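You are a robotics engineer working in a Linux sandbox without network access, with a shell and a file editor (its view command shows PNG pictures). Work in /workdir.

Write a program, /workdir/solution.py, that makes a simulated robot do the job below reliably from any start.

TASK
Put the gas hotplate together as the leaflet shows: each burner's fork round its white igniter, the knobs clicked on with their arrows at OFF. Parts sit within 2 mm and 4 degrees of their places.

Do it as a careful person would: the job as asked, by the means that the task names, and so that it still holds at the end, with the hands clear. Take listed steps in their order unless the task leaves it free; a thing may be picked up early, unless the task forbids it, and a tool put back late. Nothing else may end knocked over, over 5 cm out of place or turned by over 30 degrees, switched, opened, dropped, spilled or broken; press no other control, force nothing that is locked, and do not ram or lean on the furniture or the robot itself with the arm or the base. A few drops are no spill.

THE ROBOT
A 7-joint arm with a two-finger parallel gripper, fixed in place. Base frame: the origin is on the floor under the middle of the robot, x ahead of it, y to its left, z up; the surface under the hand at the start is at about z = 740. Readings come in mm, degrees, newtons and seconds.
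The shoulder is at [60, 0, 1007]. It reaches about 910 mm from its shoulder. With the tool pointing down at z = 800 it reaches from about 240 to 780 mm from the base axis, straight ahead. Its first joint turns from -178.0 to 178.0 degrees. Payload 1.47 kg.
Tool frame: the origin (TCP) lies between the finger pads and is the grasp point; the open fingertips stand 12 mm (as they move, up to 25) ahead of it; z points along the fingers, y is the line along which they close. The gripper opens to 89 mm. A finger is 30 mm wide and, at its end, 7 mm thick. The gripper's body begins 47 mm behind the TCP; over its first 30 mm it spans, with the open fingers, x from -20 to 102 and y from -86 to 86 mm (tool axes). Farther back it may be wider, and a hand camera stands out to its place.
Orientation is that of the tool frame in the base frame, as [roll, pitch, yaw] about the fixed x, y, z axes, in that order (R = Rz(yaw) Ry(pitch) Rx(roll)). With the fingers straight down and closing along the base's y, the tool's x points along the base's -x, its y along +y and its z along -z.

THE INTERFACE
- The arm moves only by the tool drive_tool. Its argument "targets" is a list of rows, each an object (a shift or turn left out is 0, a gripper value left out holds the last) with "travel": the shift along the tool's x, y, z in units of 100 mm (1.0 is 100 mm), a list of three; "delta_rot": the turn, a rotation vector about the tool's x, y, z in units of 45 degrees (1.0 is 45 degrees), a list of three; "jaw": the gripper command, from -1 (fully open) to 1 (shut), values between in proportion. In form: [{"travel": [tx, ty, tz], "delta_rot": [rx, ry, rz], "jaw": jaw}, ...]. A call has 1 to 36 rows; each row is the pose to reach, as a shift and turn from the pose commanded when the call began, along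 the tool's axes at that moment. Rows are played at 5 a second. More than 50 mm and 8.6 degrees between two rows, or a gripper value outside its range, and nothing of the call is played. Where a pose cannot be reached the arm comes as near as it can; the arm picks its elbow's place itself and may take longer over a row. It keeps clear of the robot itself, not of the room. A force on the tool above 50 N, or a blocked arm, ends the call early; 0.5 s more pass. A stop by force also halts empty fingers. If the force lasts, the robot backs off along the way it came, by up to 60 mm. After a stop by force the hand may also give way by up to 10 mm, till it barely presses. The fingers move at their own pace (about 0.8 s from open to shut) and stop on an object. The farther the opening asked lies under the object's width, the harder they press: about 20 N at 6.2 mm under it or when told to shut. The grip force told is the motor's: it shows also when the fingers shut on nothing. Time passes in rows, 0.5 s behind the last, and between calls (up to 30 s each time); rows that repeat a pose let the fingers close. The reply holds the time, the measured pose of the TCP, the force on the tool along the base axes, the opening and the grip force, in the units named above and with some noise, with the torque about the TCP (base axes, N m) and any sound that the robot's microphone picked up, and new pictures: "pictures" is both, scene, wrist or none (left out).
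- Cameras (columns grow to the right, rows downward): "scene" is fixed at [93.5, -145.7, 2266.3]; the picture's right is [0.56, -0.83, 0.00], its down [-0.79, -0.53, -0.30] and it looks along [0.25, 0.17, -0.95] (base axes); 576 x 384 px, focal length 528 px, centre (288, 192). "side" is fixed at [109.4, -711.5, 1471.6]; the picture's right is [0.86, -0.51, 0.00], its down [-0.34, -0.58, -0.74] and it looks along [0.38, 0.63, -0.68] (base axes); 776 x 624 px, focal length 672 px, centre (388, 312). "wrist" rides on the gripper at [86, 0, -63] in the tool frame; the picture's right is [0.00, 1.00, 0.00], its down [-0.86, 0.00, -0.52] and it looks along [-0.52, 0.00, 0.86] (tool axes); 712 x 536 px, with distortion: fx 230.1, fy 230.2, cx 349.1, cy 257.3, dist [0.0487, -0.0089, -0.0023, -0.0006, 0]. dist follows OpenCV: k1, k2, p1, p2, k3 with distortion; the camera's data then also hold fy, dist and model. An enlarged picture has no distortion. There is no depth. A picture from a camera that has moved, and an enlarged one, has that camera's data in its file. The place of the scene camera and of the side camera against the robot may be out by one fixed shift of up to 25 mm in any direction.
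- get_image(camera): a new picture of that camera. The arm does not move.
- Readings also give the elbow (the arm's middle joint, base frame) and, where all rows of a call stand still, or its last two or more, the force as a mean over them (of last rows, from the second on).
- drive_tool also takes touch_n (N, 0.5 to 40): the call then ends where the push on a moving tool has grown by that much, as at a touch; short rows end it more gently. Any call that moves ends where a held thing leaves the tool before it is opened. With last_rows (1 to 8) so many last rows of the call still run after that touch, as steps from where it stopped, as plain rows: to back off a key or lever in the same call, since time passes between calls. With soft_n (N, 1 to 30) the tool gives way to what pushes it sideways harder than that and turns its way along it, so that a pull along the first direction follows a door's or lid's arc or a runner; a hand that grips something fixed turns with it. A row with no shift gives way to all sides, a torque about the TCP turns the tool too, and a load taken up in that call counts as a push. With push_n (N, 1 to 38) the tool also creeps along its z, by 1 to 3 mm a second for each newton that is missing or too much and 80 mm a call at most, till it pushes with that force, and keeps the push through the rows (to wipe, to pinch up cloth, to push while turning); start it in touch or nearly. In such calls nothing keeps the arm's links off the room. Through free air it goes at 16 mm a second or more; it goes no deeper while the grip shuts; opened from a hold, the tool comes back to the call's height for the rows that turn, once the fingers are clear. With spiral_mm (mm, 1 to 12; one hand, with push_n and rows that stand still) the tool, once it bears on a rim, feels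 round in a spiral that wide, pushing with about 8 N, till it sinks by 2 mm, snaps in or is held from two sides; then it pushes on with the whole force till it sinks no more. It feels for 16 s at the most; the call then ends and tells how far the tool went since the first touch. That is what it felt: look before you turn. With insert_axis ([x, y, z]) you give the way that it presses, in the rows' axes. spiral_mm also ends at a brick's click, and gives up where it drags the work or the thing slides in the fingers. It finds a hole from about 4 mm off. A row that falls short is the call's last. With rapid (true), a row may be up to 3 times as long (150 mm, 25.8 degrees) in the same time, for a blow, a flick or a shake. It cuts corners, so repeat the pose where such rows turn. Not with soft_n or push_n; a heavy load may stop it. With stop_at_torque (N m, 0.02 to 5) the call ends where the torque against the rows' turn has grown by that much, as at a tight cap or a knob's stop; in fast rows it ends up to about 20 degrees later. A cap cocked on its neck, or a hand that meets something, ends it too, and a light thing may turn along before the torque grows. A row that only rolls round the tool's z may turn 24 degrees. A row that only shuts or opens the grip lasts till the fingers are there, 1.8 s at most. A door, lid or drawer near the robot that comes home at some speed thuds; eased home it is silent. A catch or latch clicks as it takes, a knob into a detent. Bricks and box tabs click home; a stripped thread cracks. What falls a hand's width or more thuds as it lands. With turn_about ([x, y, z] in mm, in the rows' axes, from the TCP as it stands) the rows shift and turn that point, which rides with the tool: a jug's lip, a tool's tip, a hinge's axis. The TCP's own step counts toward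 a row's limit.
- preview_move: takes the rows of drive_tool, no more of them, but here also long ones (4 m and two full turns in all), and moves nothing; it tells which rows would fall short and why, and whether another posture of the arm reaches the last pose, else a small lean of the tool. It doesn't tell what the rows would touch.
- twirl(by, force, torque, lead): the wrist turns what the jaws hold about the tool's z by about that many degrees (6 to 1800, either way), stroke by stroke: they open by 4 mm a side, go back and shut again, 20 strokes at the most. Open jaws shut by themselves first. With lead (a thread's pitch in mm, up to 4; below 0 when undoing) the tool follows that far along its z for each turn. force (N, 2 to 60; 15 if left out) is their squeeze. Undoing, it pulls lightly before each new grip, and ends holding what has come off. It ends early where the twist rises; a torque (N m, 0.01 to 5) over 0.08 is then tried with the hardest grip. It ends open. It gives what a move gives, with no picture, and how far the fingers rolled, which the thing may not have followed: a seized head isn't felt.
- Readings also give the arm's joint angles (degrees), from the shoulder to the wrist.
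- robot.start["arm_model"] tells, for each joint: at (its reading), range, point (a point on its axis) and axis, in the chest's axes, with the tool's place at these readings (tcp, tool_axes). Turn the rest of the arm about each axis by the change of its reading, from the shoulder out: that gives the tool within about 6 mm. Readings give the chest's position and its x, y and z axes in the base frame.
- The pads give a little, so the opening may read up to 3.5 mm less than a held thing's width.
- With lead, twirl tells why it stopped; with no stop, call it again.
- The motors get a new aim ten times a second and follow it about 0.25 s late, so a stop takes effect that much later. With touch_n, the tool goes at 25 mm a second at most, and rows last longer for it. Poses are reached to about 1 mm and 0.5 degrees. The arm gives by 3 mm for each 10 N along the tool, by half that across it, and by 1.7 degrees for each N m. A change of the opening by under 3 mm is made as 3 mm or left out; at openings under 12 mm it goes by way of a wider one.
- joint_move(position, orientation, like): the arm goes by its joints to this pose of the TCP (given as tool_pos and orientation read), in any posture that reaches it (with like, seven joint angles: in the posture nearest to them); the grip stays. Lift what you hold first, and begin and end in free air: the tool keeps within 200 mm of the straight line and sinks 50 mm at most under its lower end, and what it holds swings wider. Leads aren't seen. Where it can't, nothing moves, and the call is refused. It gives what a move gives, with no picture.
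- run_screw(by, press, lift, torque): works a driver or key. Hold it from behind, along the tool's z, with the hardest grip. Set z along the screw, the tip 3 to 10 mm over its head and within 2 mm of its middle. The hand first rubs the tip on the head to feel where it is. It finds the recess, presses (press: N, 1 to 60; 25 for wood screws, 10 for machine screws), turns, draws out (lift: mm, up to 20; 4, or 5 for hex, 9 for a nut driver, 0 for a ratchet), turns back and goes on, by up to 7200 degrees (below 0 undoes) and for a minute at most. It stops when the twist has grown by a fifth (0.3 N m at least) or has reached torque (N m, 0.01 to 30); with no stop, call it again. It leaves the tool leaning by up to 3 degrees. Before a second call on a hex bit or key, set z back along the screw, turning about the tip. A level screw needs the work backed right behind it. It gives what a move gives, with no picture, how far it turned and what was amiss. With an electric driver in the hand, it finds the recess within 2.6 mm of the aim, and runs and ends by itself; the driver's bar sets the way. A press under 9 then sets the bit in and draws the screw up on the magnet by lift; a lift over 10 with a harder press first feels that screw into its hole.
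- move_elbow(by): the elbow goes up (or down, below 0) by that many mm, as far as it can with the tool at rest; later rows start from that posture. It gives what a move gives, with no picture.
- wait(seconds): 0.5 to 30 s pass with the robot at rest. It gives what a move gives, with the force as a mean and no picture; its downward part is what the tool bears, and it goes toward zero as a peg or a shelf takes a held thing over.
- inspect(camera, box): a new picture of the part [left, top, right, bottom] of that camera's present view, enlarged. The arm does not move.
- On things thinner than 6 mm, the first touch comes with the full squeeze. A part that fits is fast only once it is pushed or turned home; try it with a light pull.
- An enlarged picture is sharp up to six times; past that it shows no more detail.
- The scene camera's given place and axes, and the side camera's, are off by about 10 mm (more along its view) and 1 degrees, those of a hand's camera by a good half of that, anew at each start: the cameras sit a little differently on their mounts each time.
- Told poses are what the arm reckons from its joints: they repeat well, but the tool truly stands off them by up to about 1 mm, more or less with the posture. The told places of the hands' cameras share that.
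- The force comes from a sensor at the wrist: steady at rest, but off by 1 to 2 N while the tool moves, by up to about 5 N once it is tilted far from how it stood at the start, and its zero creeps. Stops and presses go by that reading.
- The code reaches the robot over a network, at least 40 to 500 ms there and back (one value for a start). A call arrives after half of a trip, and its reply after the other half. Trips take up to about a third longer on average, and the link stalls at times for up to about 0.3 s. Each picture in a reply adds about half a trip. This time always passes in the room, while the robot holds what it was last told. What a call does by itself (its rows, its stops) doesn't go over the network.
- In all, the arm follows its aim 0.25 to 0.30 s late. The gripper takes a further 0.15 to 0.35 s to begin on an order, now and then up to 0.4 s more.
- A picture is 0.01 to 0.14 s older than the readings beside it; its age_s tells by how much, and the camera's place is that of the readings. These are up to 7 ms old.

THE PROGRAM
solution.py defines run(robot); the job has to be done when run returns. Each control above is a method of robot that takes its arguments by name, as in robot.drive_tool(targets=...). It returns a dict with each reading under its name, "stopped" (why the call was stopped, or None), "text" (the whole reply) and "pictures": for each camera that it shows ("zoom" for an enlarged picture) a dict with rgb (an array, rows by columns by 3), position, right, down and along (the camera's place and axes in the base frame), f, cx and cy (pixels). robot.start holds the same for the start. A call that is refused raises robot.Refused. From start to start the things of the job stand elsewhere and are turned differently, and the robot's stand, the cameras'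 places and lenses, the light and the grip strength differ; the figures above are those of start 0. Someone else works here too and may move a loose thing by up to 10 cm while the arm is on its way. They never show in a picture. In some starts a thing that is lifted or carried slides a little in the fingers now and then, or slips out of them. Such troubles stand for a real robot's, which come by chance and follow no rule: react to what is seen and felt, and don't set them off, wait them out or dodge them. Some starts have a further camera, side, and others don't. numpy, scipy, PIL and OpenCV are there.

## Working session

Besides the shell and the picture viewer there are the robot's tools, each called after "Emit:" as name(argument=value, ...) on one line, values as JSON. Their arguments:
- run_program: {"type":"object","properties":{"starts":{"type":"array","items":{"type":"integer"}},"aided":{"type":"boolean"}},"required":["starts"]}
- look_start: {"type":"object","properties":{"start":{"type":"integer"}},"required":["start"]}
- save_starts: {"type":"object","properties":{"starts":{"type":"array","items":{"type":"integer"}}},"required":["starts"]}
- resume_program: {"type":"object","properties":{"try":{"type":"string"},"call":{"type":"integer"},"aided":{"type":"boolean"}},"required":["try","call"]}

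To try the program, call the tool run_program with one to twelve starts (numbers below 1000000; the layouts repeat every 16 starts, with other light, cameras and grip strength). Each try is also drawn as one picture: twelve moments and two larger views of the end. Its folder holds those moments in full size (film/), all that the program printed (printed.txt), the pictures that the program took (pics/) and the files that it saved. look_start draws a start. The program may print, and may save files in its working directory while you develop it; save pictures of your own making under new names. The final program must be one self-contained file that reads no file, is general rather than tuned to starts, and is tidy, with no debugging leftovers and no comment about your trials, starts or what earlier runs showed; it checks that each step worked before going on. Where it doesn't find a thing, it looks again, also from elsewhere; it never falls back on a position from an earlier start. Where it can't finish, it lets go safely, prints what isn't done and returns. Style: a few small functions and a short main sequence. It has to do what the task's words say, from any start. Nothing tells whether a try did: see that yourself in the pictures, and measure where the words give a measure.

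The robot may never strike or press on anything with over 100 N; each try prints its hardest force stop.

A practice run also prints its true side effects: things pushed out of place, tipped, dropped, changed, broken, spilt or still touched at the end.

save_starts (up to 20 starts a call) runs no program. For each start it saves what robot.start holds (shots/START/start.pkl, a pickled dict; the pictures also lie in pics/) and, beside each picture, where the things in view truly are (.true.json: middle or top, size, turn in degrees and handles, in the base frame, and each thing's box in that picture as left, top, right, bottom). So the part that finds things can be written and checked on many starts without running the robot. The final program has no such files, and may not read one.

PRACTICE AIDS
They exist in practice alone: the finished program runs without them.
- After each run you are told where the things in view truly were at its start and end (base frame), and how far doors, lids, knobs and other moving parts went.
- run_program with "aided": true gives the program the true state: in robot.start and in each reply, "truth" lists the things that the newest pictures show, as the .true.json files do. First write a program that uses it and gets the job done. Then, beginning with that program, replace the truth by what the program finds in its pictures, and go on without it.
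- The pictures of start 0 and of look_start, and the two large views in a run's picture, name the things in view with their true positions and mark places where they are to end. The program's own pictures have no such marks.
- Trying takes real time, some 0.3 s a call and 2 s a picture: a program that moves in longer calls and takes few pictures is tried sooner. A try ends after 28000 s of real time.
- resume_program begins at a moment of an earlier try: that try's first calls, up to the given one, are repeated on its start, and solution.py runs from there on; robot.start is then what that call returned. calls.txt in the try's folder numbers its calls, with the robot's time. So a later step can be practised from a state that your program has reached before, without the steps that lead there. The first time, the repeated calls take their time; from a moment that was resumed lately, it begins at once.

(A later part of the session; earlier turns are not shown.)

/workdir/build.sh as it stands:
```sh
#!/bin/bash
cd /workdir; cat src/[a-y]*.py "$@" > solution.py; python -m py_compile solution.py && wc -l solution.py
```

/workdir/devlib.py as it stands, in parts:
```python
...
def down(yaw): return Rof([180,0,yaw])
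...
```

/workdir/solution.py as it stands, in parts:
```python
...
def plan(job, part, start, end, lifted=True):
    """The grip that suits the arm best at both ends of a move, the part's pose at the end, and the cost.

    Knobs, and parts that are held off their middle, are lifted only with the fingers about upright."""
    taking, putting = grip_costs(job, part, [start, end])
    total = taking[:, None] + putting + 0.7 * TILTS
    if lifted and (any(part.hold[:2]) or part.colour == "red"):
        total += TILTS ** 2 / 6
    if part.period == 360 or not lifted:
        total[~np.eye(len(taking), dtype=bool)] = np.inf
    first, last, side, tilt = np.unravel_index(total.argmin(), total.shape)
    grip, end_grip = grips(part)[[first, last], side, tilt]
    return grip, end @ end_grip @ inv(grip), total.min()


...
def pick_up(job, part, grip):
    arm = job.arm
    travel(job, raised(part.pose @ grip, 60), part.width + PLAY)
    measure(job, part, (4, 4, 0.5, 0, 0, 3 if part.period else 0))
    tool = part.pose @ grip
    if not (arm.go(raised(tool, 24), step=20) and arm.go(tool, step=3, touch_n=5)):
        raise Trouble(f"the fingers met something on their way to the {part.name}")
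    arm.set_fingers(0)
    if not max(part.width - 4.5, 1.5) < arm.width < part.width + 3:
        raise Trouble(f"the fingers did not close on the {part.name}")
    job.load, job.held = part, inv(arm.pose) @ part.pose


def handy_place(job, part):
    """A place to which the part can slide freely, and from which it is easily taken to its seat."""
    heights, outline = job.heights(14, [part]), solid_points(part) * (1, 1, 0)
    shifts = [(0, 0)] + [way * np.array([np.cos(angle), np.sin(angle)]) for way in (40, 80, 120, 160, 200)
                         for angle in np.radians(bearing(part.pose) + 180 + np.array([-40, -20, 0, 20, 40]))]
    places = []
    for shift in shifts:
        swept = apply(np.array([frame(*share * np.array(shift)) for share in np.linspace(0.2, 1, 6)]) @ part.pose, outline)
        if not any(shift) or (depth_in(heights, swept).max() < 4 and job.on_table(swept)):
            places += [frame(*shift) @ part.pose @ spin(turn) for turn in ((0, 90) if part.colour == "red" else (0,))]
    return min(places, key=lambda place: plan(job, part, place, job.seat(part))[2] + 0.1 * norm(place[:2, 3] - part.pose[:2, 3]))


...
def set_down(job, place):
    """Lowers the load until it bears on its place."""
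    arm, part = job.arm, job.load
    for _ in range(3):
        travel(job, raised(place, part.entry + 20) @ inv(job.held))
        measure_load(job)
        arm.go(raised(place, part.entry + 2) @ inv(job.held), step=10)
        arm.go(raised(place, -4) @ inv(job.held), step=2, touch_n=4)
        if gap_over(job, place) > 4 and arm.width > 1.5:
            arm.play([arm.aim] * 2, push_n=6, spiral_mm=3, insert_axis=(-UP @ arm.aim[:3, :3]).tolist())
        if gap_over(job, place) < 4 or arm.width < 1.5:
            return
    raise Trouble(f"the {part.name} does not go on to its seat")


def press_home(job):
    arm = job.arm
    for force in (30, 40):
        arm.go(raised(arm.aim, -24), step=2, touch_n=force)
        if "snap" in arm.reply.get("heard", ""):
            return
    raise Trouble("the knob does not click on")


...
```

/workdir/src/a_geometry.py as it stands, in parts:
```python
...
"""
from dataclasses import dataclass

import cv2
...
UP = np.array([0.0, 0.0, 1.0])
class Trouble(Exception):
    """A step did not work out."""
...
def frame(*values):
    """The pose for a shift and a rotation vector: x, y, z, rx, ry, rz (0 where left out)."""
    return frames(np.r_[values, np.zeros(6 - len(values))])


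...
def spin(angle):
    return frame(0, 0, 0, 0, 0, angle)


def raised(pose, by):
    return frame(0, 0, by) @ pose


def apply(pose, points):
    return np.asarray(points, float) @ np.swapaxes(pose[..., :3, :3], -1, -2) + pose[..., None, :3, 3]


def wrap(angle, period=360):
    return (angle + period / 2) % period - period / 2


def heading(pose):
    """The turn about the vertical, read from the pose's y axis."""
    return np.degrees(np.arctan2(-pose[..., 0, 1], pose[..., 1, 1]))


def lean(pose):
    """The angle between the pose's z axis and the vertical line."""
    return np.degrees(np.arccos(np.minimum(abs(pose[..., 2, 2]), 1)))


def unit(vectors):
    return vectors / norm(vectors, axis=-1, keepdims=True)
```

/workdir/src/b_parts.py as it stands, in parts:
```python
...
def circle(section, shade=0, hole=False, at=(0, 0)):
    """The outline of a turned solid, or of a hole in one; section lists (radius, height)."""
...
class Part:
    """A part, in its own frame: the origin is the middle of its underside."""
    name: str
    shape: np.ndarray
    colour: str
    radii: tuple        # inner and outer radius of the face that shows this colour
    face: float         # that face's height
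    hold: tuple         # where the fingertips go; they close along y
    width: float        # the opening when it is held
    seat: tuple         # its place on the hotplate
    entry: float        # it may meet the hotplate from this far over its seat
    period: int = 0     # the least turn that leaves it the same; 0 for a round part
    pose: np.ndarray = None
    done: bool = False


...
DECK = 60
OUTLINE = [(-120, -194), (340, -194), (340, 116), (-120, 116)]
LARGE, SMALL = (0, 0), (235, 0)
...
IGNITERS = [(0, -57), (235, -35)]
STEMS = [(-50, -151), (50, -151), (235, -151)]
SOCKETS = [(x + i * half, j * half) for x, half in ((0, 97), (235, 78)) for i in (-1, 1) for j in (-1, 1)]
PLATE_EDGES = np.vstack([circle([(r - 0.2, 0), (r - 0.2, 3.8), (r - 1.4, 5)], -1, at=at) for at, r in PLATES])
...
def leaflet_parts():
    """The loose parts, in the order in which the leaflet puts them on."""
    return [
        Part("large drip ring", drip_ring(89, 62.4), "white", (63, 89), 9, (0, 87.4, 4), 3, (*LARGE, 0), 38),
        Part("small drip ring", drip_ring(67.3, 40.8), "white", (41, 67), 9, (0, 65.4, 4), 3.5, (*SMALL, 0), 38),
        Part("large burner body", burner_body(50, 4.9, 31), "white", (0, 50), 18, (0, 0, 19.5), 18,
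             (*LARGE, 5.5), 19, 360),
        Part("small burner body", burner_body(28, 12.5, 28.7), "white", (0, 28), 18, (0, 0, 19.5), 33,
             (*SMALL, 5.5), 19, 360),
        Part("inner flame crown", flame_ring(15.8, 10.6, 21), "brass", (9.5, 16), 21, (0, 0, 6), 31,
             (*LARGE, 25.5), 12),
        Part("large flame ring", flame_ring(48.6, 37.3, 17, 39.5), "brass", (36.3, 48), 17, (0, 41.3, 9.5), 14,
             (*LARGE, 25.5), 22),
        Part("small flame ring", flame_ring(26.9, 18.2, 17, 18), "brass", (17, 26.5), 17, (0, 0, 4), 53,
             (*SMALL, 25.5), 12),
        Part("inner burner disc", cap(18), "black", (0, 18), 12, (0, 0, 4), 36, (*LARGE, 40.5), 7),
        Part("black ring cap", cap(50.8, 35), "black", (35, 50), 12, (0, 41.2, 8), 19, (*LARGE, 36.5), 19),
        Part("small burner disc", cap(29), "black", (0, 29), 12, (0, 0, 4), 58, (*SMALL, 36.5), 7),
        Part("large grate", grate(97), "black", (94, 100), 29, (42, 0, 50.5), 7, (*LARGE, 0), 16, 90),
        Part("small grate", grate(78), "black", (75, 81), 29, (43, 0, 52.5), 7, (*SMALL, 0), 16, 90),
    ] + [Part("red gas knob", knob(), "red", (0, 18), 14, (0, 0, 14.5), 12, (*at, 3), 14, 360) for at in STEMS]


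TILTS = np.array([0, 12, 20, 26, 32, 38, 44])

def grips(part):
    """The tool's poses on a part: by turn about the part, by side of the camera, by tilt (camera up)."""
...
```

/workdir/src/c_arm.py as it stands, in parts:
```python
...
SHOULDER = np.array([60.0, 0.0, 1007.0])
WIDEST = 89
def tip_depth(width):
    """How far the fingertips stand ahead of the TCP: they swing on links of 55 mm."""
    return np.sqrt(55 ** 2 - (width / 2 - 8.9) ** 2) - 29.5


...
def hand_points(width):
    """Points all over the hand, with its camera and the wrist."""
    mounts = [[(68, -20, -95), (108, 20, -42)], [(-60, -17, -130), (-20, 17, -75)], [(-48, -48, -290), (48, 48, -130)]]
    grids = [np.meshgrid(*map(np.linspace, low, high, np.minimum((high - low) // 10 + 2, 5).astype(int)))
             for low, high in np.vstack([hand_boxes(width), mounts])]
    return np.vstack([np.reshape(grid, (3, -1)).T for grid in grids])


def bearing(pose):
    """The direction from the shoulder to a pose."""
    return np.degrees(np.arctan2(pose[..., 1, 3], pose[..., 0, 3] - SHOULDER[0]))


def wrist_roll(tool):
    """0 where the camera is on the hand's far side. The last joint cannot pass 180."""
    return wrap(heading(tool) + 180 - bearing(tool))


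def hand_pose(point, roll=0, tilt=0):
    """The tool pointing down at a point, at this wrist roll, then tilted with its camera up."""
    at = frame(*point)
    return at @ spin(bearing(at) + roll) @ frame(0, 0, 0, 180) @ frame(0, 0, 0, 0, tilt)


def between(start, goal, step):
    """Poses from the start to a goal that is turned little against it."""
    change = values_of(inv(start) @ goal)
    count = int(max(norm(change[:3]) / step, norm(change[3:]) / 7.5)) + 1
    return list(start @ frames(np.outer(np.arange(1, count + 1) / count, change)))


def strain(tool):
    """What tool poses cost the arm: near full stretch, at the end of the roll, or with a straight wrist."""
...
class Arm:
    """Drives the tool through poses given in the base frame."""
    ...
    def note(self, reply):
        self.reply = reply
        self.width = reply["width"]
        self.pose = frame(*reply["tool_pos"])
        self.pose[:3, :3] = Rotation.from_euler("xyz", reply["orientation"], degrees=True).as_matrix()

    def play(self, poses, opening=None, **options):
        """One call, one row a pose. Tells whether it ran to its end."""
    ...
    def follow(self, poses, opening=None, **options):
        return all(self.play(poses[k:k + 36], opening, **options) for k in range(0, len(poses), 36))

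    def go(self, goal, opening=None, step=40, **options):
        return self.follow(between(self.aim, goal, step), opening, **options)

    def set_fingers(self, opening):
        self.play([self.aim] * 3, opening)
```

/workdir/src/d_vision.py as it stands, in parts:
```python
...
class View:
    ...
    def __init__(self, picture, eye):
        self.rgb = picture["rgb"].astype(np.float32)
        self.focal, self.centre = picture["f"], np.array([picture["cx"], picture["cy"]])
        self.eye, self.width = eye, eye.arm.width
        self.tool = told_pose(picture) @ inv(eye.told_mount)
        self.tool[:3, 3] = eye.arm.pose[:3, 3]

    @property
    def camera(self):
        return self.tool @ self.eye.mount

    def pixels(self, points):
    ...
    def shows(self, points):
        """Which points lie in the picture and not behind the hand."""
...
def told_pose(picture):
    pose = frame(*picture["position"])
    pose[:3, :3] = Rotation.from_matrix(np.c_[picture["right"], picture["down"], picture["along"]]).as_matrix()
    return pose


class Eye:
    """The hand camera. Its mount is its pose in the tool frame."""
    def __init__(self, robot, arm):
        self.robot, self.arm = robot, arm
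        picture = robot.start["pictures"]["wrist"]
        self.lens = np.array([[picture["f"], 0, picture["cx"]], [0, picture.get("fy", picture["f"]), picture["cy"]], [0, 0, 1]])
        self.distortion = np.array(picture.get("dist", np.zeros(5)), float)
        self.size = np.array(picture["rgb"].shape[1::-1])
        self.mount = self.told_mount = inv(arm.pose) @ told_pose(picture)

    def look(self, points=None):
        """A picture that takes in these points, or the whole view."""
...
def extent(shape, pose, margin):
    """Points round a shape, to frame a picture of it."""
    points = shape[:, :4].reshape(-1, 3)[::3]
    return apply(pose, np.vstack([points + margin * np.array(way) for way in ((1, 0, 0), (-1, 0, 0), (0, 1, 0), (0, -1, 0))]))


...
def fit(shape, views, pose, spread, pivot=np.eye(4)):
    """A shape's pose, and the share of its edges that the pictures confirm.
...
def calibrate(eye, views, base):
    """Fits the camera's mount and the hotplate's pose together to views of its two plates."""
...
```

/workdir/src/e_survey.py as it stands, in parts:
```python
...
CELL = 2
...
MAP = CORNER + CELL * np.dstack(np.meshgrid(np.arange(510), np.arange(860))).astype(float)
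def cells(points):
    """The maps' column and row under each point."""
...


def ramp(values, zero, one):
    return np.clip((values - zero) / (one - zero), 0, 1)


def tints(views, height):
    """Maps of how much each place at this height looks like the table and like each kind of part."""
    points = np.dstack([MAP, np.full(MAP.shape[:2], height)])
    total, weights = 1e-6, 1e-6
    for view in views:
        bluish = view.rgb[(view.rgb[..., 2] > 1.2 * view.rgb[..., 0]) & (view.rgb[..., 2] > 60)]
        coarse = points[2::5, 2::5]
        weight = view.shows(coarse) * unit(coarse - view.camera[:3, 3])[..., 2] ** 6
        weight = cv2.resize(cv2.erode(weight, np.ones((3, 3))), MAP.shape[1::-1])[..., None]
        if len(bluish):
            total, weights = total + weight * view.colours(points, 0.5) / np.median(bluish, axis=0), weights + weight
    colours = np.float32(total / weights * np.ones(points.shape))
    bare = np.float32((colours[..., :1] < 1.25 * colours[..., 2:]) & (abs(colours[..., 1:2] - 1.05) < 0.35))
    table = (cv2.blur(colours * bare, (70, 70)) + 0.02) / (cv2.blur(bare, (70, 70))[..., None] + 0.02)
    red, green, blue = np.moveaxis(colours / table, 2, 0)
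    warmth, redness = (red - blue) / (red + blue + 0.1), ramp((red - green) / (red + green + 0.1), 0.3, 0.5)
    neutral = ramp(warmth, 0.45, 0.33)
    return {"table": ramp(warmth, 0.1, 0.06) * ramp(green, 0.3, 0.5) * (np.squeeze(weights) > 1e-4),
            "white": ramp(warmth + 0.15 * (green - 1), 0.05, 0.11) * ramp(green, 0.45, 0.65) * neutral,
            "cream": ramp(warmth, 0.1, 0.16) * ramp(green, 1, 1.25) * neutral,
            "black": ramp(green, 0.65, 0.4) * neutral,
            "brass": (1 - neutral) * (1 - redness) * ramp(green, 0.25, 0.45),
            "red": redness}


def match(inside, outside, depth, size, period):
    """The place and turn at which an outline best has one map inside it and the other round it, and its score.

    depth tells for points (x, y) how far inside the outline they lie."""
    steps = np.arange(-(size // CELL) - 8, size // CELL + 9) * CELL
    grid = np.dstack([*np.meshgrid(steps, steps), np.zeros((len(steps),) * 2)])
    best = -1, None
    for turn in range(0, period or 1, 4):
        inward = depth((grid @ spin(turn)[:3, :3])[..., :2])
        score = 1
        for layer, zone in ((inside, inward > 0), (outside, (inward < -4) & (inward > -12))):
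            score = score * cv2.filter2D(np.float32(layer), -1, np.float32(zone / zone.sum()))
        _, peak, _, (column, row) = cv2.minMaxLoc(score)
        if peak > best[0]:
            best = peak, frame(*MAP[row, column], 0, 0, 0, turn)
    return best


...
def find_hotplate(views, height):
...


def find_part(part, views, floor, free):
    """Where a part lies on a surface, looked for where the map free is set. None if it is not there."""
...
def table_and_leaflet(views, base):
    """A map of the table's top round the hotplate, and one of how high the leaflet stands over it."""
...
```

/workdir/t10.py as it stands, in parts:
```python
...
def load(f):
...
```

View /workdir/v/a.png

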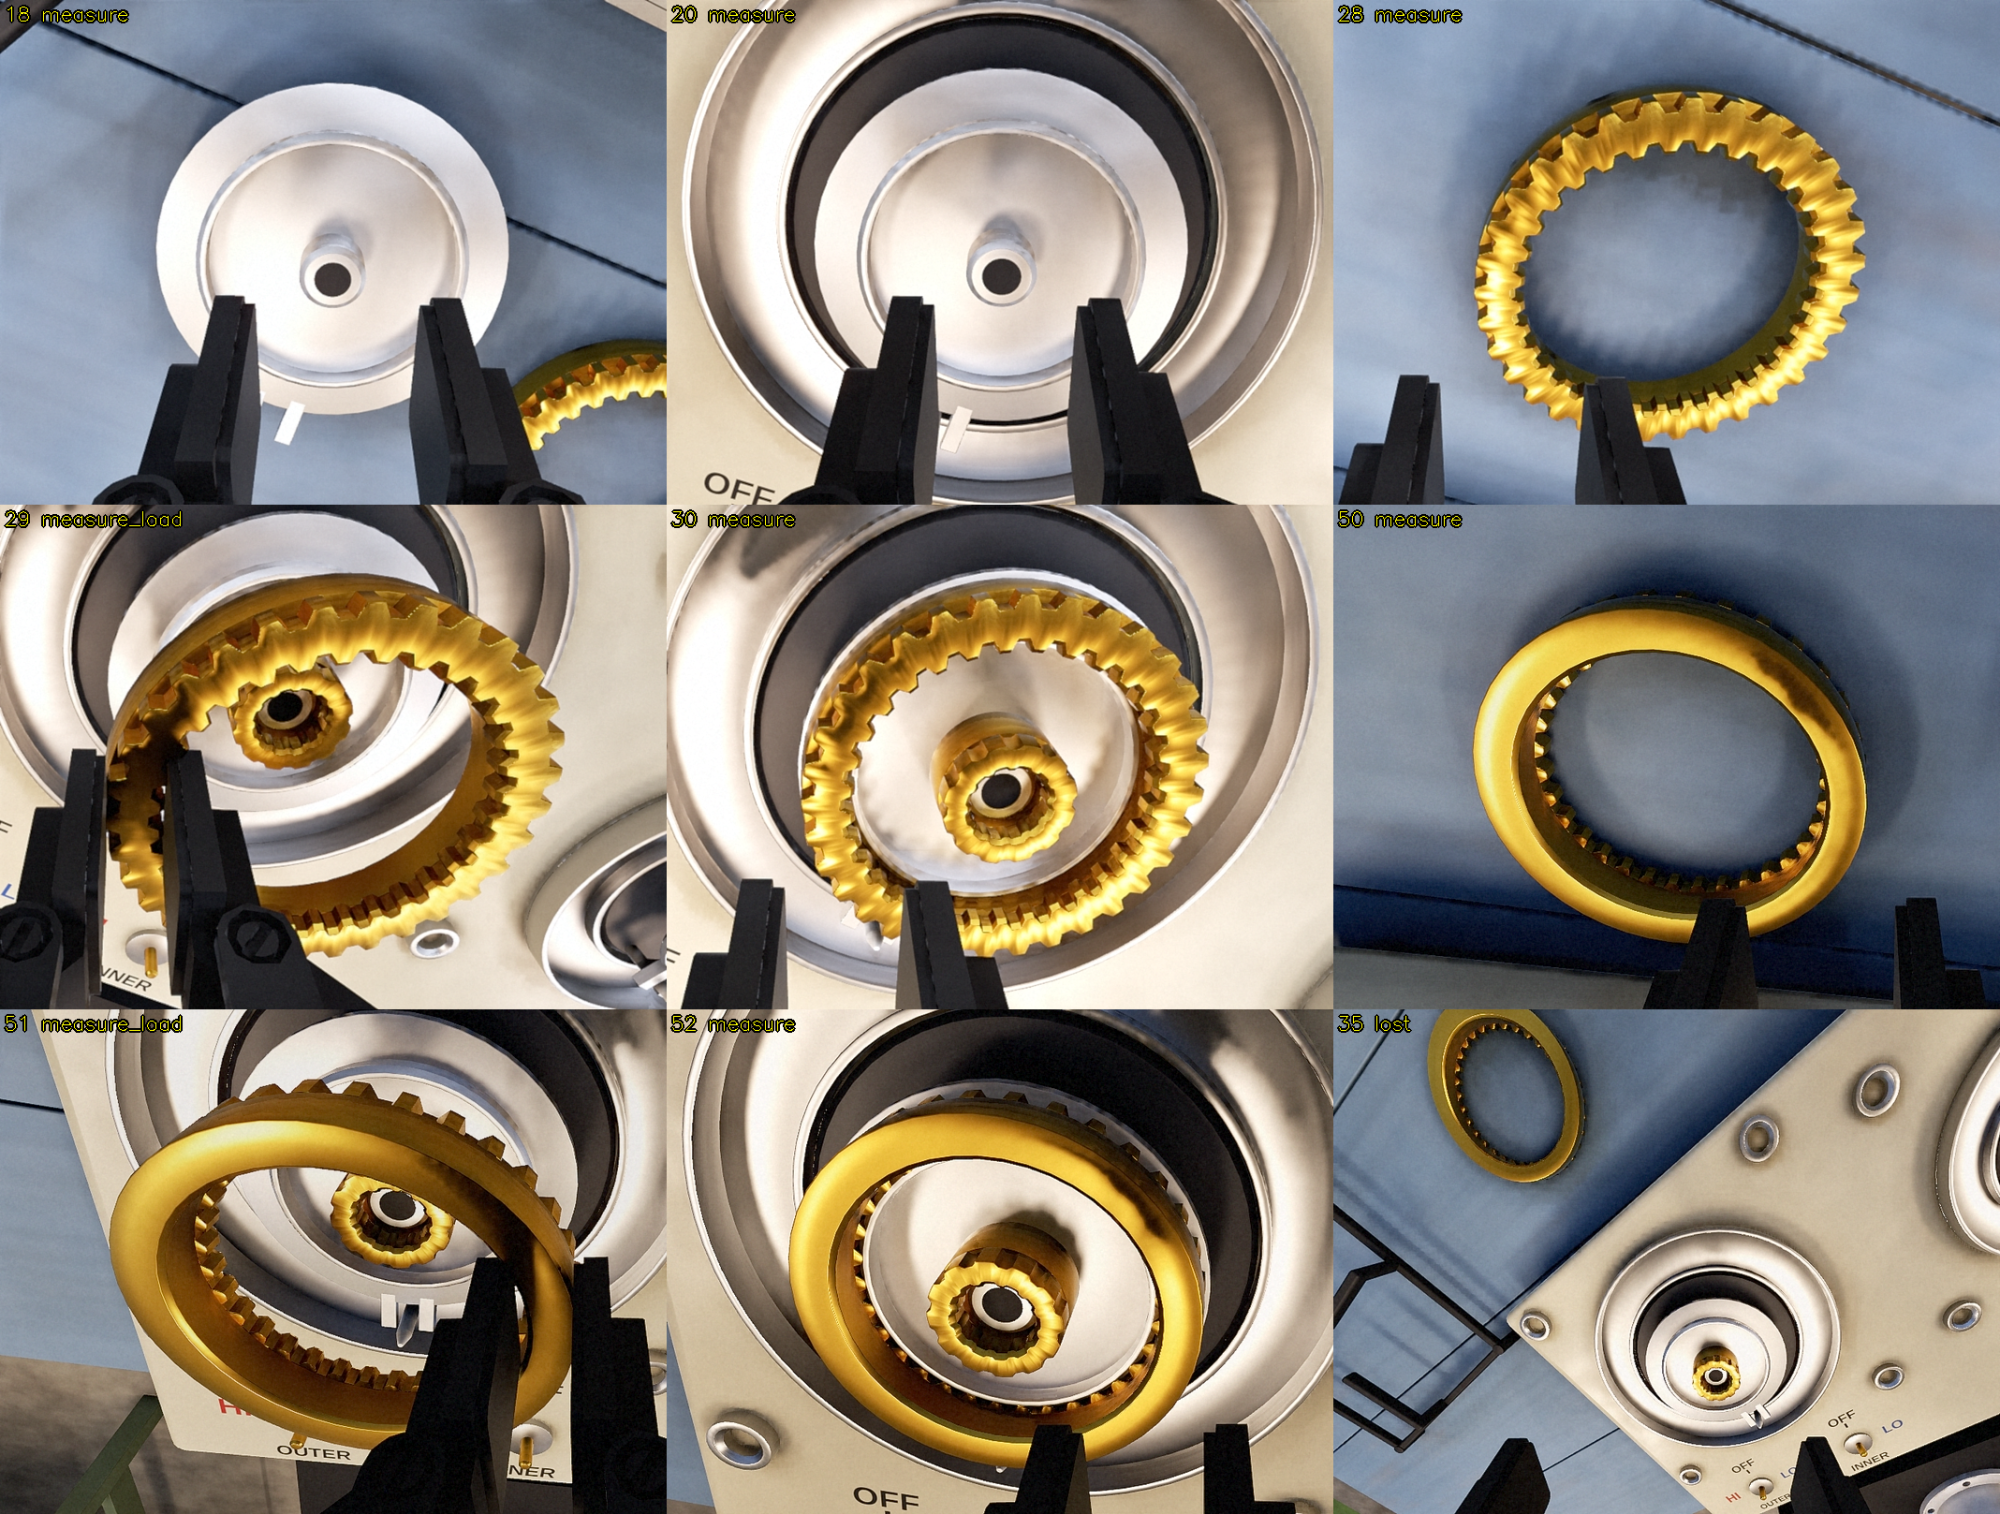

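```bash
cd /workdir && python - <<'E'
import glob,pickle,collections,numpy as np
D=collections.defaultdict(list)
for f in sorted(glob.glob('runs/01[2-5]*/log.pkl')):
    for l in pickle.load(open(f,'rb')):
        if l['fits'] and l['part']: D[l['part'],l['tag']].append(max(x['q'] for x in l['fits']))
for k in sorted(D): 
    q=np.sort(D[k]); print('%-20s %-13s n%3d'%(*k,len(q)),' '.join('%.2f'%x for x in q[:4]),'med %.2f'%np.median(q))
E
cat runs/015_start18/calls.txt | tail -3; ls -la --time-style=full-iso runs/015_start*/log.txt runs/015_start18/solution.py | awk '{print $7,$9}'; nproc
```

```text
black ring cap       measure       n 14 0.77 0.77 0.79 0.81 med 0.88
black ring cap       measure_load  n  7 0.89 0.89 0.91 0.91 med 0.91
black ring cap       open          n  2 0.85 0.89 med 0.87
black ring cap       shut          n  2 0.82 0.85 med 0.84
inner burner disc    measure       n 14 0.69 0.83 0.83 0.87 med 0.94
inner burner disc    measure_load  n  7 0.83 0.84 0.85 0.86 med 0.86
inner burner disc    open          n  2 0.75 0.91 med 0.83
inner burner disc    shut          n  2 0.61 0.87 med 0.74
inner flame crown    measure       n 18 0.64 0.66 0.67 0.68 med 0.74
inner flame crown    measure_load  n  9 0.63 0.63 0.67 0.69 med 0.70
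inner flame crown    open          n  2 0.77 0.82 med 0.80
inner flame crown    shut          n  2 0.71 0.76 med 0.74
large burner body    measure       n 28 0.36 0.42 0.48 0.82 med 0.95
large burner body    measure_load  n  8 0.78 0.80 0.84 0.86 med 0.86
large burner body    open          n  2 0.90 0.92 med 0.91
large burner body    shut          n  2 0.90 0.91 med 0.90
large drip ring      measure       n 16 0.51 0.59 0.60 0.61 med 0.65
large drip ring      measure_load  n  8 0.72 0.72 0.73 0.73 med 0.74
large drip ring      open          n  2 0.67 0.76 med 0.72
large drip ring      shut          n  2 0.68 0.74 med 0.71
large flame ring     measure       n 19 0.48 0.48 0.50 0.51 med 0.59
large flame ring     measure_load  n  8 0.59 0.60 0.62 0.63 med 0.64
large flame ring     open          n  2 0.54 0.54 med 0.54
large flame ring     shut          n  2 0.55 0.56 med 0.56
large grate          measure       n 53 0.41 0.41 0.48 0.52 med 0.79
large grate          measure_load  n  8 0.31 0.43 0.48 0.48 med 0.50
large grate          open          n  2 0.60 0.61 med 0.60
large grate          shut          n  2 0.57 0.58 med 0.57
red gas knob         measure       n 60 0.84 0.84 0.84 0.84 med 0.88
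red gas knob         measure_load  n 18 0.88 0.88 0.88 0.90 med 0.92
red gas knob         open          n  6 0.83 0.84 0.85 0.87 med 0.86
red gas knob         shut          n  6 0.82 0.84 0.86 0.87 med 0.86
small burner body    measure       n 24 0.88 0.89 0.89 0.90 med 0.92
small burner body    measure_load  n  8 0.77 0.81 0.89 0.90 med 0.91
small burner body    open          n  2 0.87 0.87 med 0.87
small burner body    shut          n  2 0.85 0.90 med 0.87
small burner disc    measure       n 14 0.51 0.58 0.59 0.67 med 0.89
small burner disc    measure_load  n  7 0.68 0.76 0.77 0.77 med 0.77
small burner disc    open          n  2 0.84 0.94 med 0.89
small burner disc    shut          n  2 0.77 0.95 med 0.86
small drip ring      measure       n 17 0.61 0.61 0.62 0.62 med 0.64
small drip ring      measure_load  n  8 0.71 0.75 0.76 0.77 med 0.78
small drip ring      open          n  2 0.75 0.76 med 0.75
small drip ring      shut          n  2 0.77 0.80 med 0.79
small flame ring     measure       n 18 0.51 0.59 0.60 0.61 med 0.66
small flame ring     measure_load  n  9 0.65 0.65 0.66 0.67 med 0.67
small flame ring     open          n  2 0.61 0.62 med 0.61
small flame ring     shut          n  2 0.61 0.63 med 0.62
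small grate          measure       n 12 0.60 0.61 0.61 0.65 med 0.75
small grate          measure_load  n  6 0.49 0.52 0.79 0.79 med 0.79
small grate          open          n  2 0.52 0.58 med 0.55
small grate          shut          n  2 0.51 0.56 med 0.53
232 499.9 s drive_tool
233 500.1 s inspect
234 505.1 s drive_tool
12:13:10.512478212 runs/015_start18/log.txt
12:05:39.781126434 runs/015_start18/solution.py
12:11:03.098158958 runs/015_start21/log.txt
12:15:36.252170123 runs/015_start22/log.txt
12:09:40.559234662 runs/015_start25/log.txt
12:15:58.960903385 runs/015_start29/log.txt
12:14:39.924936594 runs/015_start43/log.txt
2
```

```bash
cd /workdir && cp -r src src_v15 && python - <<'E'
import re
def sub(f,a,b,n=1):
    s=open(f).read(); assert s.count(a)>=1,(f,a); open(f,'w').write(s.replace(a,b) if n==0 else s.replace(a,b,n))
sub('src/a_geometry.py','from dataclasses import dataclass\n','from contextlib import suppress\nfrom dataclasses import dataclass\n')
sub('src/b_parts.py','''    pose: np.ndarray = None
    done: bool = False
''','''    gap: float = 0      # the fingers stop it this far over its seat
    pose: np.ndarray = None
    lost: bool = False
    done: bool = False
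''')
sub('src/b_parts.py','''(0, 41.3, 9.5), 14,
             (*LARGE, 25.5), 22),''','''(0, 41.3, 3), 14,
             (*LARGE, 25.5), 22, gap=5),''')
sub('src/b_parts.py','12, (0, 41.2, 8), 19','12, (0, 41.2, 4), 19')
sub('src/b_parts.py','''TILTS = np''','''def face_points(part):
    """Points on the face that shows a part's colour, in its own frame."""
    angle = np.radians(np.arange(0, 360, 4))
    ways = np.c_[np.cos(angle), np.sin(angle)]
    if part.period == 90:
        ways /= abs(ways).max(axis=1, keepdims=True)
    points = np.vstack([radius * ways for radius in np.arange(part.radii[0] + 3, part.radii[1] - 2, 5)])
    return np.c_[points, np.full(len(points), part.face)]


def solid_points(part):
    """Points on a part's outside, in its own frame."""
    points = np.vstack([part.shape[:, :4].reshape(-1, 3), face_points(part)])
    return np.unique(np.vstack([points, points * (1, 1, 0)]).round(), axis=0)


TILTS = np''')
sub('src/c_arm.py','''    def set_fingers(self, opening):''','''    def is_twisted(self):
        """Whether the arm has drifted from its plain posture: elbow up, wrist bent down."""
        _, _, upper_arm, _, forearm, wrist, _ = self.reply["joint angles"]
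        return max(abs(upper_arm), abs(forearm)) > 50 or wrist < 10

    def untwist(self, goal):
        orientation = Rotation.from_matrix(goal[:3, :3]).as_euler("xyz", degrees=True)
        self.note(self.robot.joint_move(position=goal[:3, 3].tolist(), orientation=orientation.tolist(),
                                        like=[float(bearing(goal)), -20, 0, 115, 0, 85, 0]))
        self.aim = self.pose

    def set_fingers(self, opening):''')
sub('src/d_vision.py','''        self.tool[:3, 3] = eye.arm.pose[:3, 3]
''','''        self.tool[:3, 3] = eye.arm.pose[:3, 3]
        bluish = self.rgb[(self.rgb[..., 2] > 1.2 * self.rgb[..., 0]) & (self.rgb[..., 2] > 60)]
        if len(bluish) > self.rgb[..., 0].size / 10:
            eye.table_colour = np.median(bluish, axis=0)
        self.table_colour = eye.table_colour
''')
sub('src/d_vision.py','''        self.mount = self.told_mount = inv(arm.pose) @ told_pose(picture)
''','''        self.mount = self.told_mount = inv(arm.pose) @ told_pose(picture)
        self.table_colour = np.array([90.0, 115.0, 150.0])
''')
s=open('src/e_survey.py').read()
a=s.index('def tints('); b=s.index('def match(')
s=s[:a]+'''def tints(colours):
    """How much colours, given as shares of the table's, look like the table and like each kind of part."""
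    red, green, blue = np.moveaxis(colours, -1, 0)
    warmth, redness = (red - blue) / (red + blue + 0.1), ramp((red - green) / (red + green + 0.1), 0.3, 0.5)
    neutral = ramp(warmth, 0.45, 0.33)
    return {"table": ramp(warmth, 0.1, 0.06) * ramp(green, 0.3, 0.5),
            "white": ramp(warmth + 0.15 * (green - 1), 0.05, 0.11) * ramp(green, 0.45, 0.65) * neutral,
            "cream": ramp(warmth, 0.1, 0.16) * ramp(green, 1, 1.25) * neutral,
            "black": ramp(green, 0.65, 0.4) * neutral,
            "brass": (1 - neutral) * (1 - redness) * ramp(green, 0.25, 0.45),
            "red": redness}


def tint_maps(views, height):
    """Maps of the tints at this height, with the uneven light taken out; 0 where no picture reaches."""
    points = np.dstack([MAP, np.full(MAP.shape[:2], height)])
    total, weights, coarse = 1e-6, 1e-6, points[2::5, 2::5]
    for view in views:
        weight = view.shows(coarse) * unit(coarse - view.camera[:3, 3])[..., 2] ** 6
        weight = cv2.resize(cv2.erode(weight, np.ones((3, 3))), MAP.shape[1::-1])[..., None]
        total, weights = total + weight * view.colours(points, 0.5) / view.table_colour, weights + weight
    colours = np.float32(total / weights)
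    bare = np.float32((colours[..., :1] < 1.25 * colours[..., 2:]) & (abs(colours[..., 1:2] - 1.05) < 0.35))
    table = (cv2.blur(colours * bare, (70, 70)) + 0.02) / (cv2.blur(bare, (70, 70))[..., None] + 0.02)
    return {name: tint * (weights[..., 0] > 1e-4) for name, tint in tints(colours / table).items()}


def shows_colour(part, pose, views):
    """The share of a part's face that would have the part's colour in the pictures, with the part at this pose."""
    points = apply(pose, face_points(part))[None]
    shares = [tints(view.colours(points) / view.table_colour)[part.colour][view.shows(points)] for view in views]
    return np.sum(np.concatenate(shares)) / max(sum(map(len, shares)), points.shape[1])


'''+s[b:]
s=s.replace('tints(views,','tint_maps(views,')
open('src/e_survey.py','w').write(s)
E
cat > src/f_job.py <<'E'
# ---------------------------------------------------------------- moving about

TABLE = 740
CLEARANCE = 16


def depth_in(heights, points):
    """How deep points lie under a map of heights."""
    column, row = np.moveaxis(cells(points), -1, 0)
    return heights[row, column] - points[..., 2]


class Job:
    """What is known of the hotplate, its parts and the table, and what the hand holds."""

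    def __init__(self, robot):
        self.arm = Arm(robot)
        self.eye = Eye(robot, self.arm)
        self.parts = leaflet_parts()
        self.base = None        # the hotplate's pose
        self.floor = TABLE
        self.table = self.leaflet = np.zeros(MAP.shape[:2])
        self.load = None        # the part in the fingers
        self.held = None        # its pose in the tool frame

    def seat(self, part):
        return self.base @ frame(*part.seat)

    def on_table(self, points):
        column, row = np.moveaxis(cells(points), -1, 0)
        return self.table[row, column].all()

    def heights(self, margin, leave_out=()):
        """A map of how high things stand within a margin of each place."""
        if self.base is None:
            return np.full(MAP.shape[:2], TABLE + DECK + 100.0)
        heights = np.full(MAP.shape[:2], self.floor, np.float32)
        cv2.fillConvexPoly(heights, cells(apply(self.base, np.c_[OUTLINE, np.zeros(4)])), self.floor + DECK)
        fittings = [(*at, top) for places, top in ((IGNITERS, 37), ([LARGE, SMALL] + STEMS, 18), (SOCKETS, 6)) for at in places]
        points = np.vstack([apply(self.base, fittings)] + [apply(part.pose, solid_points(part)) for part in self.parts
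                                                           if part.pose is not None and part not in leave_out])
        np.maximum.at(heights, tuple(cells(points).T[::-1]), points[:, 2])
        round_patch = cv2.getStructuringElement(cv2.MORPH_ELLIPSE, (2 * (margin // CELL) + 1,) * 2)
        return np.maximum(cv2.dilate(heights, round_patch), self.floor + self.leaflet)


def travel(job, goal, opening=None):
    """Takes the hand, with what it holds, up, over everything on the way, and down to the goal."""
    arm = job.arm
    points = hand_points(max(arm.width, opening or 0))
    if job.load:
        points = np.vstack([points, apply(job.held, solid_points(job.load))])
    path = np.array([arm.aim] + arm.path(goal, 28))
    needs = np.maximum(depth_in(job.heights(24, [job.load]), apply(path, points)).max(axis=1) + CLEARANCE, 0)
    apart = abs(np.subtract.outer(np.arange(len(path)), np.arange(len(path))))
    lifts = np.max(needs - 25 * np.maximum(apart - 1, 0), axis=1)
    path = [raised(pose, lift) for pose, lift in zip(path, lifts)]
    arm.insist(arm.follow(between(arm.aim, path[0], 25) + path + between(path[-1], goal, 25) + [goal] * 2, opening))


def untwist(job):
    """Goes up into free air, and there back to the arm's plain posture."""
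    angle = np.radians(bearing(job.arm.aim))
    rest = SHOULDER + (420 * np.cos(angle), 420 * np.sin(angle), 60)
    travel(job, frame(*rest - job.arm.aim[:3, 3]) @ job.arm.aim)
    job.arm.untwist(hand_pose(rest))


E
cat > src/g_find.py <<'E'
# ---------------------------------------------------------------- looking

def look_over_table(job):
    side = np.sign(bearing(job.arm.pose)) or 1
    views = []
    for angle in np.radians([50, 25, 0, -25, -50]) * side:
        travel(job, hand_pose(SHOULDER + (420 * np.cos(angle), 420 * np.sin(angle), 55), 0, 35), WIDEST)
        views.append(job.eye.look())
    return views


def look_at(job, spot, points, distance, rolls):
    """Pictures of some points from above a spot, one for each roll of the hand."""
    poses = np.array([[hand_pose(spot, 0, tilt) @ frame(0, 0, 0, 0, 0, roll) @ frame(-25, 0, -distance) for roll in rolls]
                      for tilt in TILTS])
    views = []
    for pose in poses[np.argmin(strain(poses).max(axis=1) + 0.5 * TILTS)]:
        travel(job, pose, WIDEST)
        views.append(job.eye.look(points))
    return views


def measure_hotplate(job, views):
    """Finds the hotplate and calibrates the hand camera on it."""
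    base = find_hotplate(views, TABLE + DECK)
    middle, views = apply(base, [np.r_[np.add(LARGE, SMALL) / 2, 0]])[0], []
    for roll, tilt, height in ((0, 32, 160), (-110, 0, 140), (-55, -20, 150), (0, 0, 130), (55, -20, 150), (110, 20, 150)):
        travel(job, hand_pose(middle + height * UP, roll, tilt))
        views.append(job.eye.look(extent(PLATE_EDGES, base, 15)))
    base, quality = calibrate(job.eye, views, base)
    if quality < 0.7:
        raise Trouble("the hotplate could not be measured")
    job.base, job.floor = base, base[2, 3] - DECK


def find_parts(job, views):
    """Notes where the loose parts lie on the table, largest first."""
    job.table, job.leaflet = table_and_leaflet(views, job.base)
    free = job.table.copy()
    for part in sorted(job.parts, key=lambda part: -part.radii[1]):
        if not part.done:
            part.pose = find_part(part, views, job.floor, free)
            part.lost = part.pose is None
            if not part.lost and part.period != 90:
                cv2.circle(free, cells(part.pose[:3, 3]), int(part.radii[1] + 6) // CELL, 0, -1)


def best_fit(part, views, guesses, spreads, pivot=np.eye(4)):
    """The pose that the pictures confirm best, of those near the guesses. Earlier spreads are preferred."""
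    fits = [(*fit(part.shape, views, guess, spread, pivot), rank) for guess in guesses for rank, spread in enumerate(spreads)]
    pose, quality, _ = max(fits, key=lambda found: found[1] - 0.04 * found[2])
    if quality < 0.33:
        raise Trouble(f"the {part.name} is not where it should be")
    return pose


def measure(job, part, *spreads):
    """Takes a picture of a part that lies about where it is thought to, and notes its true pose."""
    view = job.eye.look(extent(part.shape, part.pose, 16))
    part.pose = best_fit(part, [view], [part.pose], spreads)


def measure_turn(job, part):
    """Looks at a part from above to see how it is turned."""
    views = look_at(job, part.pose[:3, 3], extent(part.shape, part.pose, 26), 125, [0])
    part.pose = best_fit(part, views, [part.pose @ spin(turn) for turn in range(0, 360, 24)], [(4, 4, 0.3, 0, 0, 10)])


def measure_load(job):
    """Notes how the part sits in the fingers; it may have slid or swung in them."""
    part = job.load
    view = job.eye.look(extent(part.shape, job.arm.pose @ job.held, 14))
    turn = 2 if part.period else 0.5
    spreads = (2, 0.7, 1.5, 2, 4, turn), (3, 0.7, 5, 2, 6, turn), (3, 0.7, 3, 2, 16, turn)
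    job.held = inv(view.tool) @ best_fit(part, [view], [view.tool @ job.held], spreads, pinch(job))


def pinch(job):
    """Where the pads press on the load, as a pose in its frame."""
    return inv(job.held) @ frame(0, 0, tip_depth(job.load.width) - 8)


def guesses_for(job, part, views):
    """Poses at which a lost part may lie: wherever its colour shows, and under the place where it was last."""
    free = np.ones(MAP.shape[:2], np.uint8)
    for other in job.parts:
        if other is not part and other.name == part.name and other.pose is not None:
            cv2.circle(free, cells(other.pose[:3, 3]), other.radii[1] // CELL, 0, -1)
    guesses = [find_part(part, views, job.floor + height, free) for height in (0, 20, 40, DECK, DECK + 15, DECK + 30, DECK + 45)]
    heights, flat = job.heights(4, [part]), frame(*part.pose[:2, 3]) @ spin(heading(part.pose))
    for shift in np.ndindex(5, 5):
        pose = frame(*(np.array(shift) - 2) * 18) @ flat
        guesses.append(raised(pose, np.percentile(depth_in(heights, apply(pose, face_points(part) * (1, 1, 0))), 70)))
    return [guess for guess in guesses if guess is not None]


def find_nearby(job, part):
    """Looks for a part round the place where it was last, and measures it however it lies there."""
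    spot = np.r_[part.pose[:2, 3], job.floor + DECK / 2]
    box = spot + (170 + part.radii[1]) * np.array([(x, y, 0) for x in (-1, 1) for y in (-1, 1)])
    views = look_at(job, spot, box, 210, [-65, 0, 65])
    middle, turn = frame(0, 0, part.face / 2), 10 * bool(part.period)
    fits = [fit(part.shape, views, guess, (11, 11, 9, 12, 12, turn), middle) for guess in guesses_for(job, part, views)]
    pose, _ = max(fits, key=lambda found: found[1] * min(shows_colour(part, found[0], views), 0.7))
    part.pose = pose
    views = look_at(job, pose[:3, 3], extent(part.shape, pose, 20), 125, [65, 0, -65])
    guesses = [pose @ spin(angle) for angle in (range(0, 360, 24) if part.period == 360 else [0])]
    pose = best_fit(part, views, guesses, [(2, 2, 2, 3, 3, turn), (5, 5, 5, 12, 12, turn)], middle)
    if shows_colour(part, pose, views) < 0.4:
        raise Trouble(f"the {part.name} is not to be seen")
    part.pose, part.lost = pose, False


def find_again(job, part):
    if part.pose is not None:
        with suppress(Trouble):
            return find_nearby(job, part)
    find_parts(job, look_over_table(job))
    if part.lost:
        raise Trouble(f"the {part.name} is not to be seen")
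    find_nearby(job, part)


E
cat > src/h_handle.py <<'E'
# ---------------------------------------------------------------- handling the parts

PLAY = 12


def grip_costs(job, part, pose, leave_out):
    """How awkward each of a part's grips is with the part at this pose."""
    tools = pose @ grips(part)
    spots = apply(tools, hand_points(part.width + PLAY))
    clash = sum(weight * np.clip(depth_in(job.heights(margin, leave_out), spots) + 2, 0, 10).sum(axis=-1)
                for margin, weight in ((4, 1), (12, 0.1)))
    return strain(tools) + strain(raised(tools, 70)) + clash + 0.03 * abs(wrist_roll(tools))


def plan(job, part, start, end, lifted=True):
    """The grip that suits the arm best at both ends of a move, the part's pose at the end, and the cost.

    Knobs, and parts that are held off their middle, are lifted only with the fingers about upright."""
    stack = [other for other in job.parts if other.done and other.seat[:2] == part.seat[:2]]
    taking, putting = grip_costs(job, part, start, [part]), grip_costs(job, part, end, stack + [part])
    total = taking[:, None] + putting + 0.7 * TILTS
    if lifted and (any(part.hold[:2]) or part.colour == "red"):
        total += TILTS ** 2 / 6
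    if part.period == 360 or not lifted:
        total[~np.eye(len(taking), dtype=bool)] = np.inf
    first, last, side, tilt = np.unravel_index(total.argmin(), total.shape)
    grip, end_grip = grips(part)[[first, last], side, tilt]
    return grip, end @ end_grip @ inv(grip), total.min()


def drawn_back(tool, by):
    """A tool pose moved upward in the plane of the pads."""
    return frame(*by * unit(UP - tool[:3, 1] * tool[2, 1])) @ tool


def pick_up(job, part, grip):
    arm, turn = job.arm, 3 * bool(part.period)
    travel(job, drawn_back(part.pose @ grip, 60), part.width + PLAY)
    measure(job, part, (3, 3, 0.5, 0, 0, turn), (12, 12, 0.5, 0, 0, 3 * turn))
    tool = part.pose @ grip
    if not (arm.go(drawn_back(tool, 24), step=20) and arm.go(tool, step=3, touch_n=5)):
        raise Trouble(f"the fingers met something on their way to the {part.name}")
    arm.set_fingers(0)
    if not max(part.width - 4.5, 1.5) < arm.width < part.width + 3:
        raise Trouble(f"the fingers did not close on the {part.name}")
    job.load, job.held = part, inv(arm.pose) @ part.pose


def let_go(job):
    arm = job.arm
    opening = 14
    if job.load:
        job.load.pose, opening = arm.pose @ job.held, max(job.load.width + 6, 14)
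    job.load = None
    arm.set_fingers(max(opening, arm.width))
    clear = drawn_back(arm.aim, 60)
    arm.follow(between(arm.aim, clear, 12) + [clear] * 2)


def put_back(job):
    """Lowers what is still in the fingers to where it was taken from, and lets go."""
    arm = job.arm
    if job.load and arm.width > 1.5:
        with suppress(Trouble):
            travel(job, raised(job.load.pose, CLEARANCE) @ inv(job.held))
        arm.go(raised(arm.aim, -200), step=3, touch_n=4)
    let_go(job)


def handy_place(job, part):
    """A place to which the part can slide freely, and from which it is easily taken to its seat."""
    heights, outline = job.heights(14, [part]), solid_points(part) * (1, 1, 0)
    shifts = [(0, 0)] + [way * np.array([np.cos(angle), np.sin(angle)]) for way in (40, 80, 120, 160, 200)
                         for angle in np.radians(bearing(part.pose) + 180 + np.array([-40, -20, 0, 20, 40]))]
    places = []
    for shift in shifts:
        swept = apply(np.array([frame(*share * np.array(shift)) for share in np.linspace(0.2, 1, 6)]) @ part.pose, outline)
        if not any(shift) or (depth_in(heights, swept).max() < 4 and job.on_table(swept)):
            places += [frame(*shift) @ part.pose @ spin(turn) for turn in ((0, 90) if part.colour == "red" else (0,))]
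    return min(places, key=lambda place: plan(job, part, place, job.seat(part))[2] + 0.1 * norm(place[:2, 3] - part.pose[:2, 3]))


def make_handy(job, part):
    """Slides a part nearer, or turns it, if the arm cannot well take it to its seat as it lies."""
    if lean(part.pose) > 4 or plan(job, part, part.pose, job.seat(part))[2] < 70:
        return
    place = handy_place(job, part)
    if not np.allclose(place, part.pose):
        grip, place, _ = plan(job, part, part.pose, place, lifted=False)
        pick_up(job, part, grip)
        job.arm.follow(job.arm.path(raised(place, 1) @ inv(job.held), 10))
        let_go(job)
        measure(job, part, (4, 4, 0.5, 0, 0, 4 * bool(part.period)))


def landing(job, place, share=1):
    """The load's pose as it first meets its place: a grate may hang askew, and then lands on its far feet."""
    if job.load.period != 90:
        return place
    pose, side = job.arm.pose @ job.held, np.round(unit(pinch(job)[:2, 3]))
    sag = np.degrees(np.arcsin(pose[2, :2] @ side))
    feet = frame(*-side * np.mean(job.load.radii))
    return place @ feet @ frame(0, 0, 0, *share * sag * np.cross([*side, 0], UP)) @ inv(feet)


def swing_level(job, place):
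    """Sets a hanging grate's far feet into their sockets, then lowers its near side while it turns in the fingers."""
    arm = job.arm
    spots = [(landing(job, place, share) @ pinch(job))[:3, 3] for share in np.linspace(1, 0, 16)]
    tool = landing(job, place) @ inv(job.held)
    arm.go(tool, step=2, touch_n=4)
    tools = [frame(*spot - spots[0]) @ tool for spot in spots]
    arm.follow(tools, touch_n=9)
    job.held = inv(tools[-1]) @ place


def offset_from(job, place):
    """How far the load is beside a place, and how far over it."""
    shift = (inv(place) @ job.arm.pose @ job.held)[:3, 3]
    return norm(shift[:2]), shift[2] - job.load.gap


def set_down(job, place):
    """Carries the load over its place and lowers it until it bears there."""
    arm, part = job.arm, job.load
    if part.period == 90:
        arm.insist(arm.go(raised(arm.aim, 60), step=10))
        measure_load(job)
    for _ in range(3):
        travel(job, raised(landing(job, place), part.entry + 16) @ inv(job.held))
        measure_load(job)
        arm.insist(arm.go(raised(landing(job, place), part.entry + 2) @ inv(job.held), step=10))
        if lean(landing(job, place)) > 2.5:
            swing_level(job, place)
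        touched = not arm.go(raised(place, -4) @ inv(job.held), step=2, touch_n=4) and "force" in (arm.reply["stopped"] or "")
        if touched and offset_from(job, place)[1] > 4:
            arm.play([arm.aim] * 2, push_n=6, spiral_mm=3, insert_axis=(-UP @ arm.aim[:3, :3]).tolist())
        if arm.width < 1.5:
            raise Trouble(f"the {part.name} slipped out")
        if max(offset_from(job, place)) < 4:
            return
    raise Trouble(f"the {part.name} does not go on to its seat")


def press_home(job):
    arm = job.arm
    for force in (30, 40):
        arm.go(raised(arm.aim, -24), step=2, touch_n=force)
        if "snap" in arm.reply.get("heard", ""):
            return
    raise Trouble("the knob does not click on")


E
cat > src/i_main.py <<'E'
# ---------------------------------------------------------------- the job

def is_seated(job, part, tolerance):
    error = inv(job.seat(part)) @ part.pose
    turn = wrap(heading(error), part.period) if part.period else 0
    return norm(error[:2, 3]) < tolerance and abs(error[2, 3]) < 2.5 and lean(error) < 3 and abs(turn) < 3.5


def put_on(job, part):
    """Takes a part to its seat, lets go, and measures where it has come to rest."""
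    make_handy(job, part)
    grip, place, _ = plan(job, part, part.pose, job.seat(part))
    pick_up(job, part, grip)
    set_down(job, place)
    if part.colour == "red":
        press_home(job)
    let_go(job)
    part.pose, turn = place, 2 * bool(part.period)
    measure(job, part, (1.5, 1.5, 1.5, 2, 2, turn), (8, 8, 5, 8, 8, 2 * turn))


def mount(job, part):
    """Puts a part on its seat, finding it anew and trying again after any mishap."""
    for attempt in range(8):
        try:
            if job.arm.is_twisted():
                untwist(job)
            if part.lost:
                find_again(job, part)
            elif part.period == 360:
                measure_turn(job, part)
            tolerance = 1.6 if attempt < 3 else 2
            if part.colour == "red" or not is_seated(job, part, tolerance):
                put_on(job, part)
            part.done = is_seated(job, part, tolerance)
            if part.done:
                return
        except Trouble as trouble:
            print(trouble)
            put_back(job)
        part.lost = True
    raise Trouble(f"the {part.name} could not be put on")


def run(robot):
    job = Job(robot)
    views = look_over_table(job)
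    measure_hotplate(job, views)
    find_parts(job, views)
    for part in job.parts:
        mount(job, part)
    travel(job, hand_pose(job.base[:3, 3] + 220 * UP), WIDEST)
E
python - <<'E'
s=open('/workdir/src/c_arm.py').read()
s=s.replace('''    def is_twisted(self):''','''    def insist(self, complete):
        if not complete:
            raise Trouble(f"the arm did not get to its goal: {self.reply['stopped'] or 'out of reach'}")

    def is_twisted(self):''')
open('/workdir/src/c_arm.py','w').write(s)
E
./build.sh; grep -h "NO" runs/015*/log.txt | grep -o "@ [0-9]*.*" | sed -e 's/@ [0-9]*//' -e 's/ t [0-9.]*$//' -e 's/[0-9.]\+/N/g' | sort | uniq -c | sort -rn | cut -c1-260 | head -20
```

```text
1060 solution.py
     82  TOUCH 
     12  TOUCH {'heard': 'snap'}
      5 : the held thing left the tool 
      4 : it sank and bears again, or is held from two sides {'the tool went since the first touch': [-N, -N, -N]}
      2 : the arm was blocked (forearm on the robot's body) {'the forearm leant on something, up to N N': '', 'hardest press of base, trunk or arm so far': 'N N'}
      2 : the arm was blocked (arm near the robot's body) {'hardest press of base, trunk or arm so far': 'N N'}
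      2 : it sank and bears again, or is held from two sides {'the tool went since the first touch': [N, -N, -N]}
      1 : the arm was blocked {'the forearm leant on something, up to N N': '', 'hardest press of base, trunk or arm so far': 'N N'}
      1 : the arm was blocked (hand on something outside) {'hardest press of base, trunk or arm so far': 'N N'}
      1 : it sank and bears again, or is held from two sides {'the tool went since the first touch': [N, N, N]}
      1 : it sank and bears again, or is held from two sides {'the tool went since the first touch': [-N, -N, N]}
```

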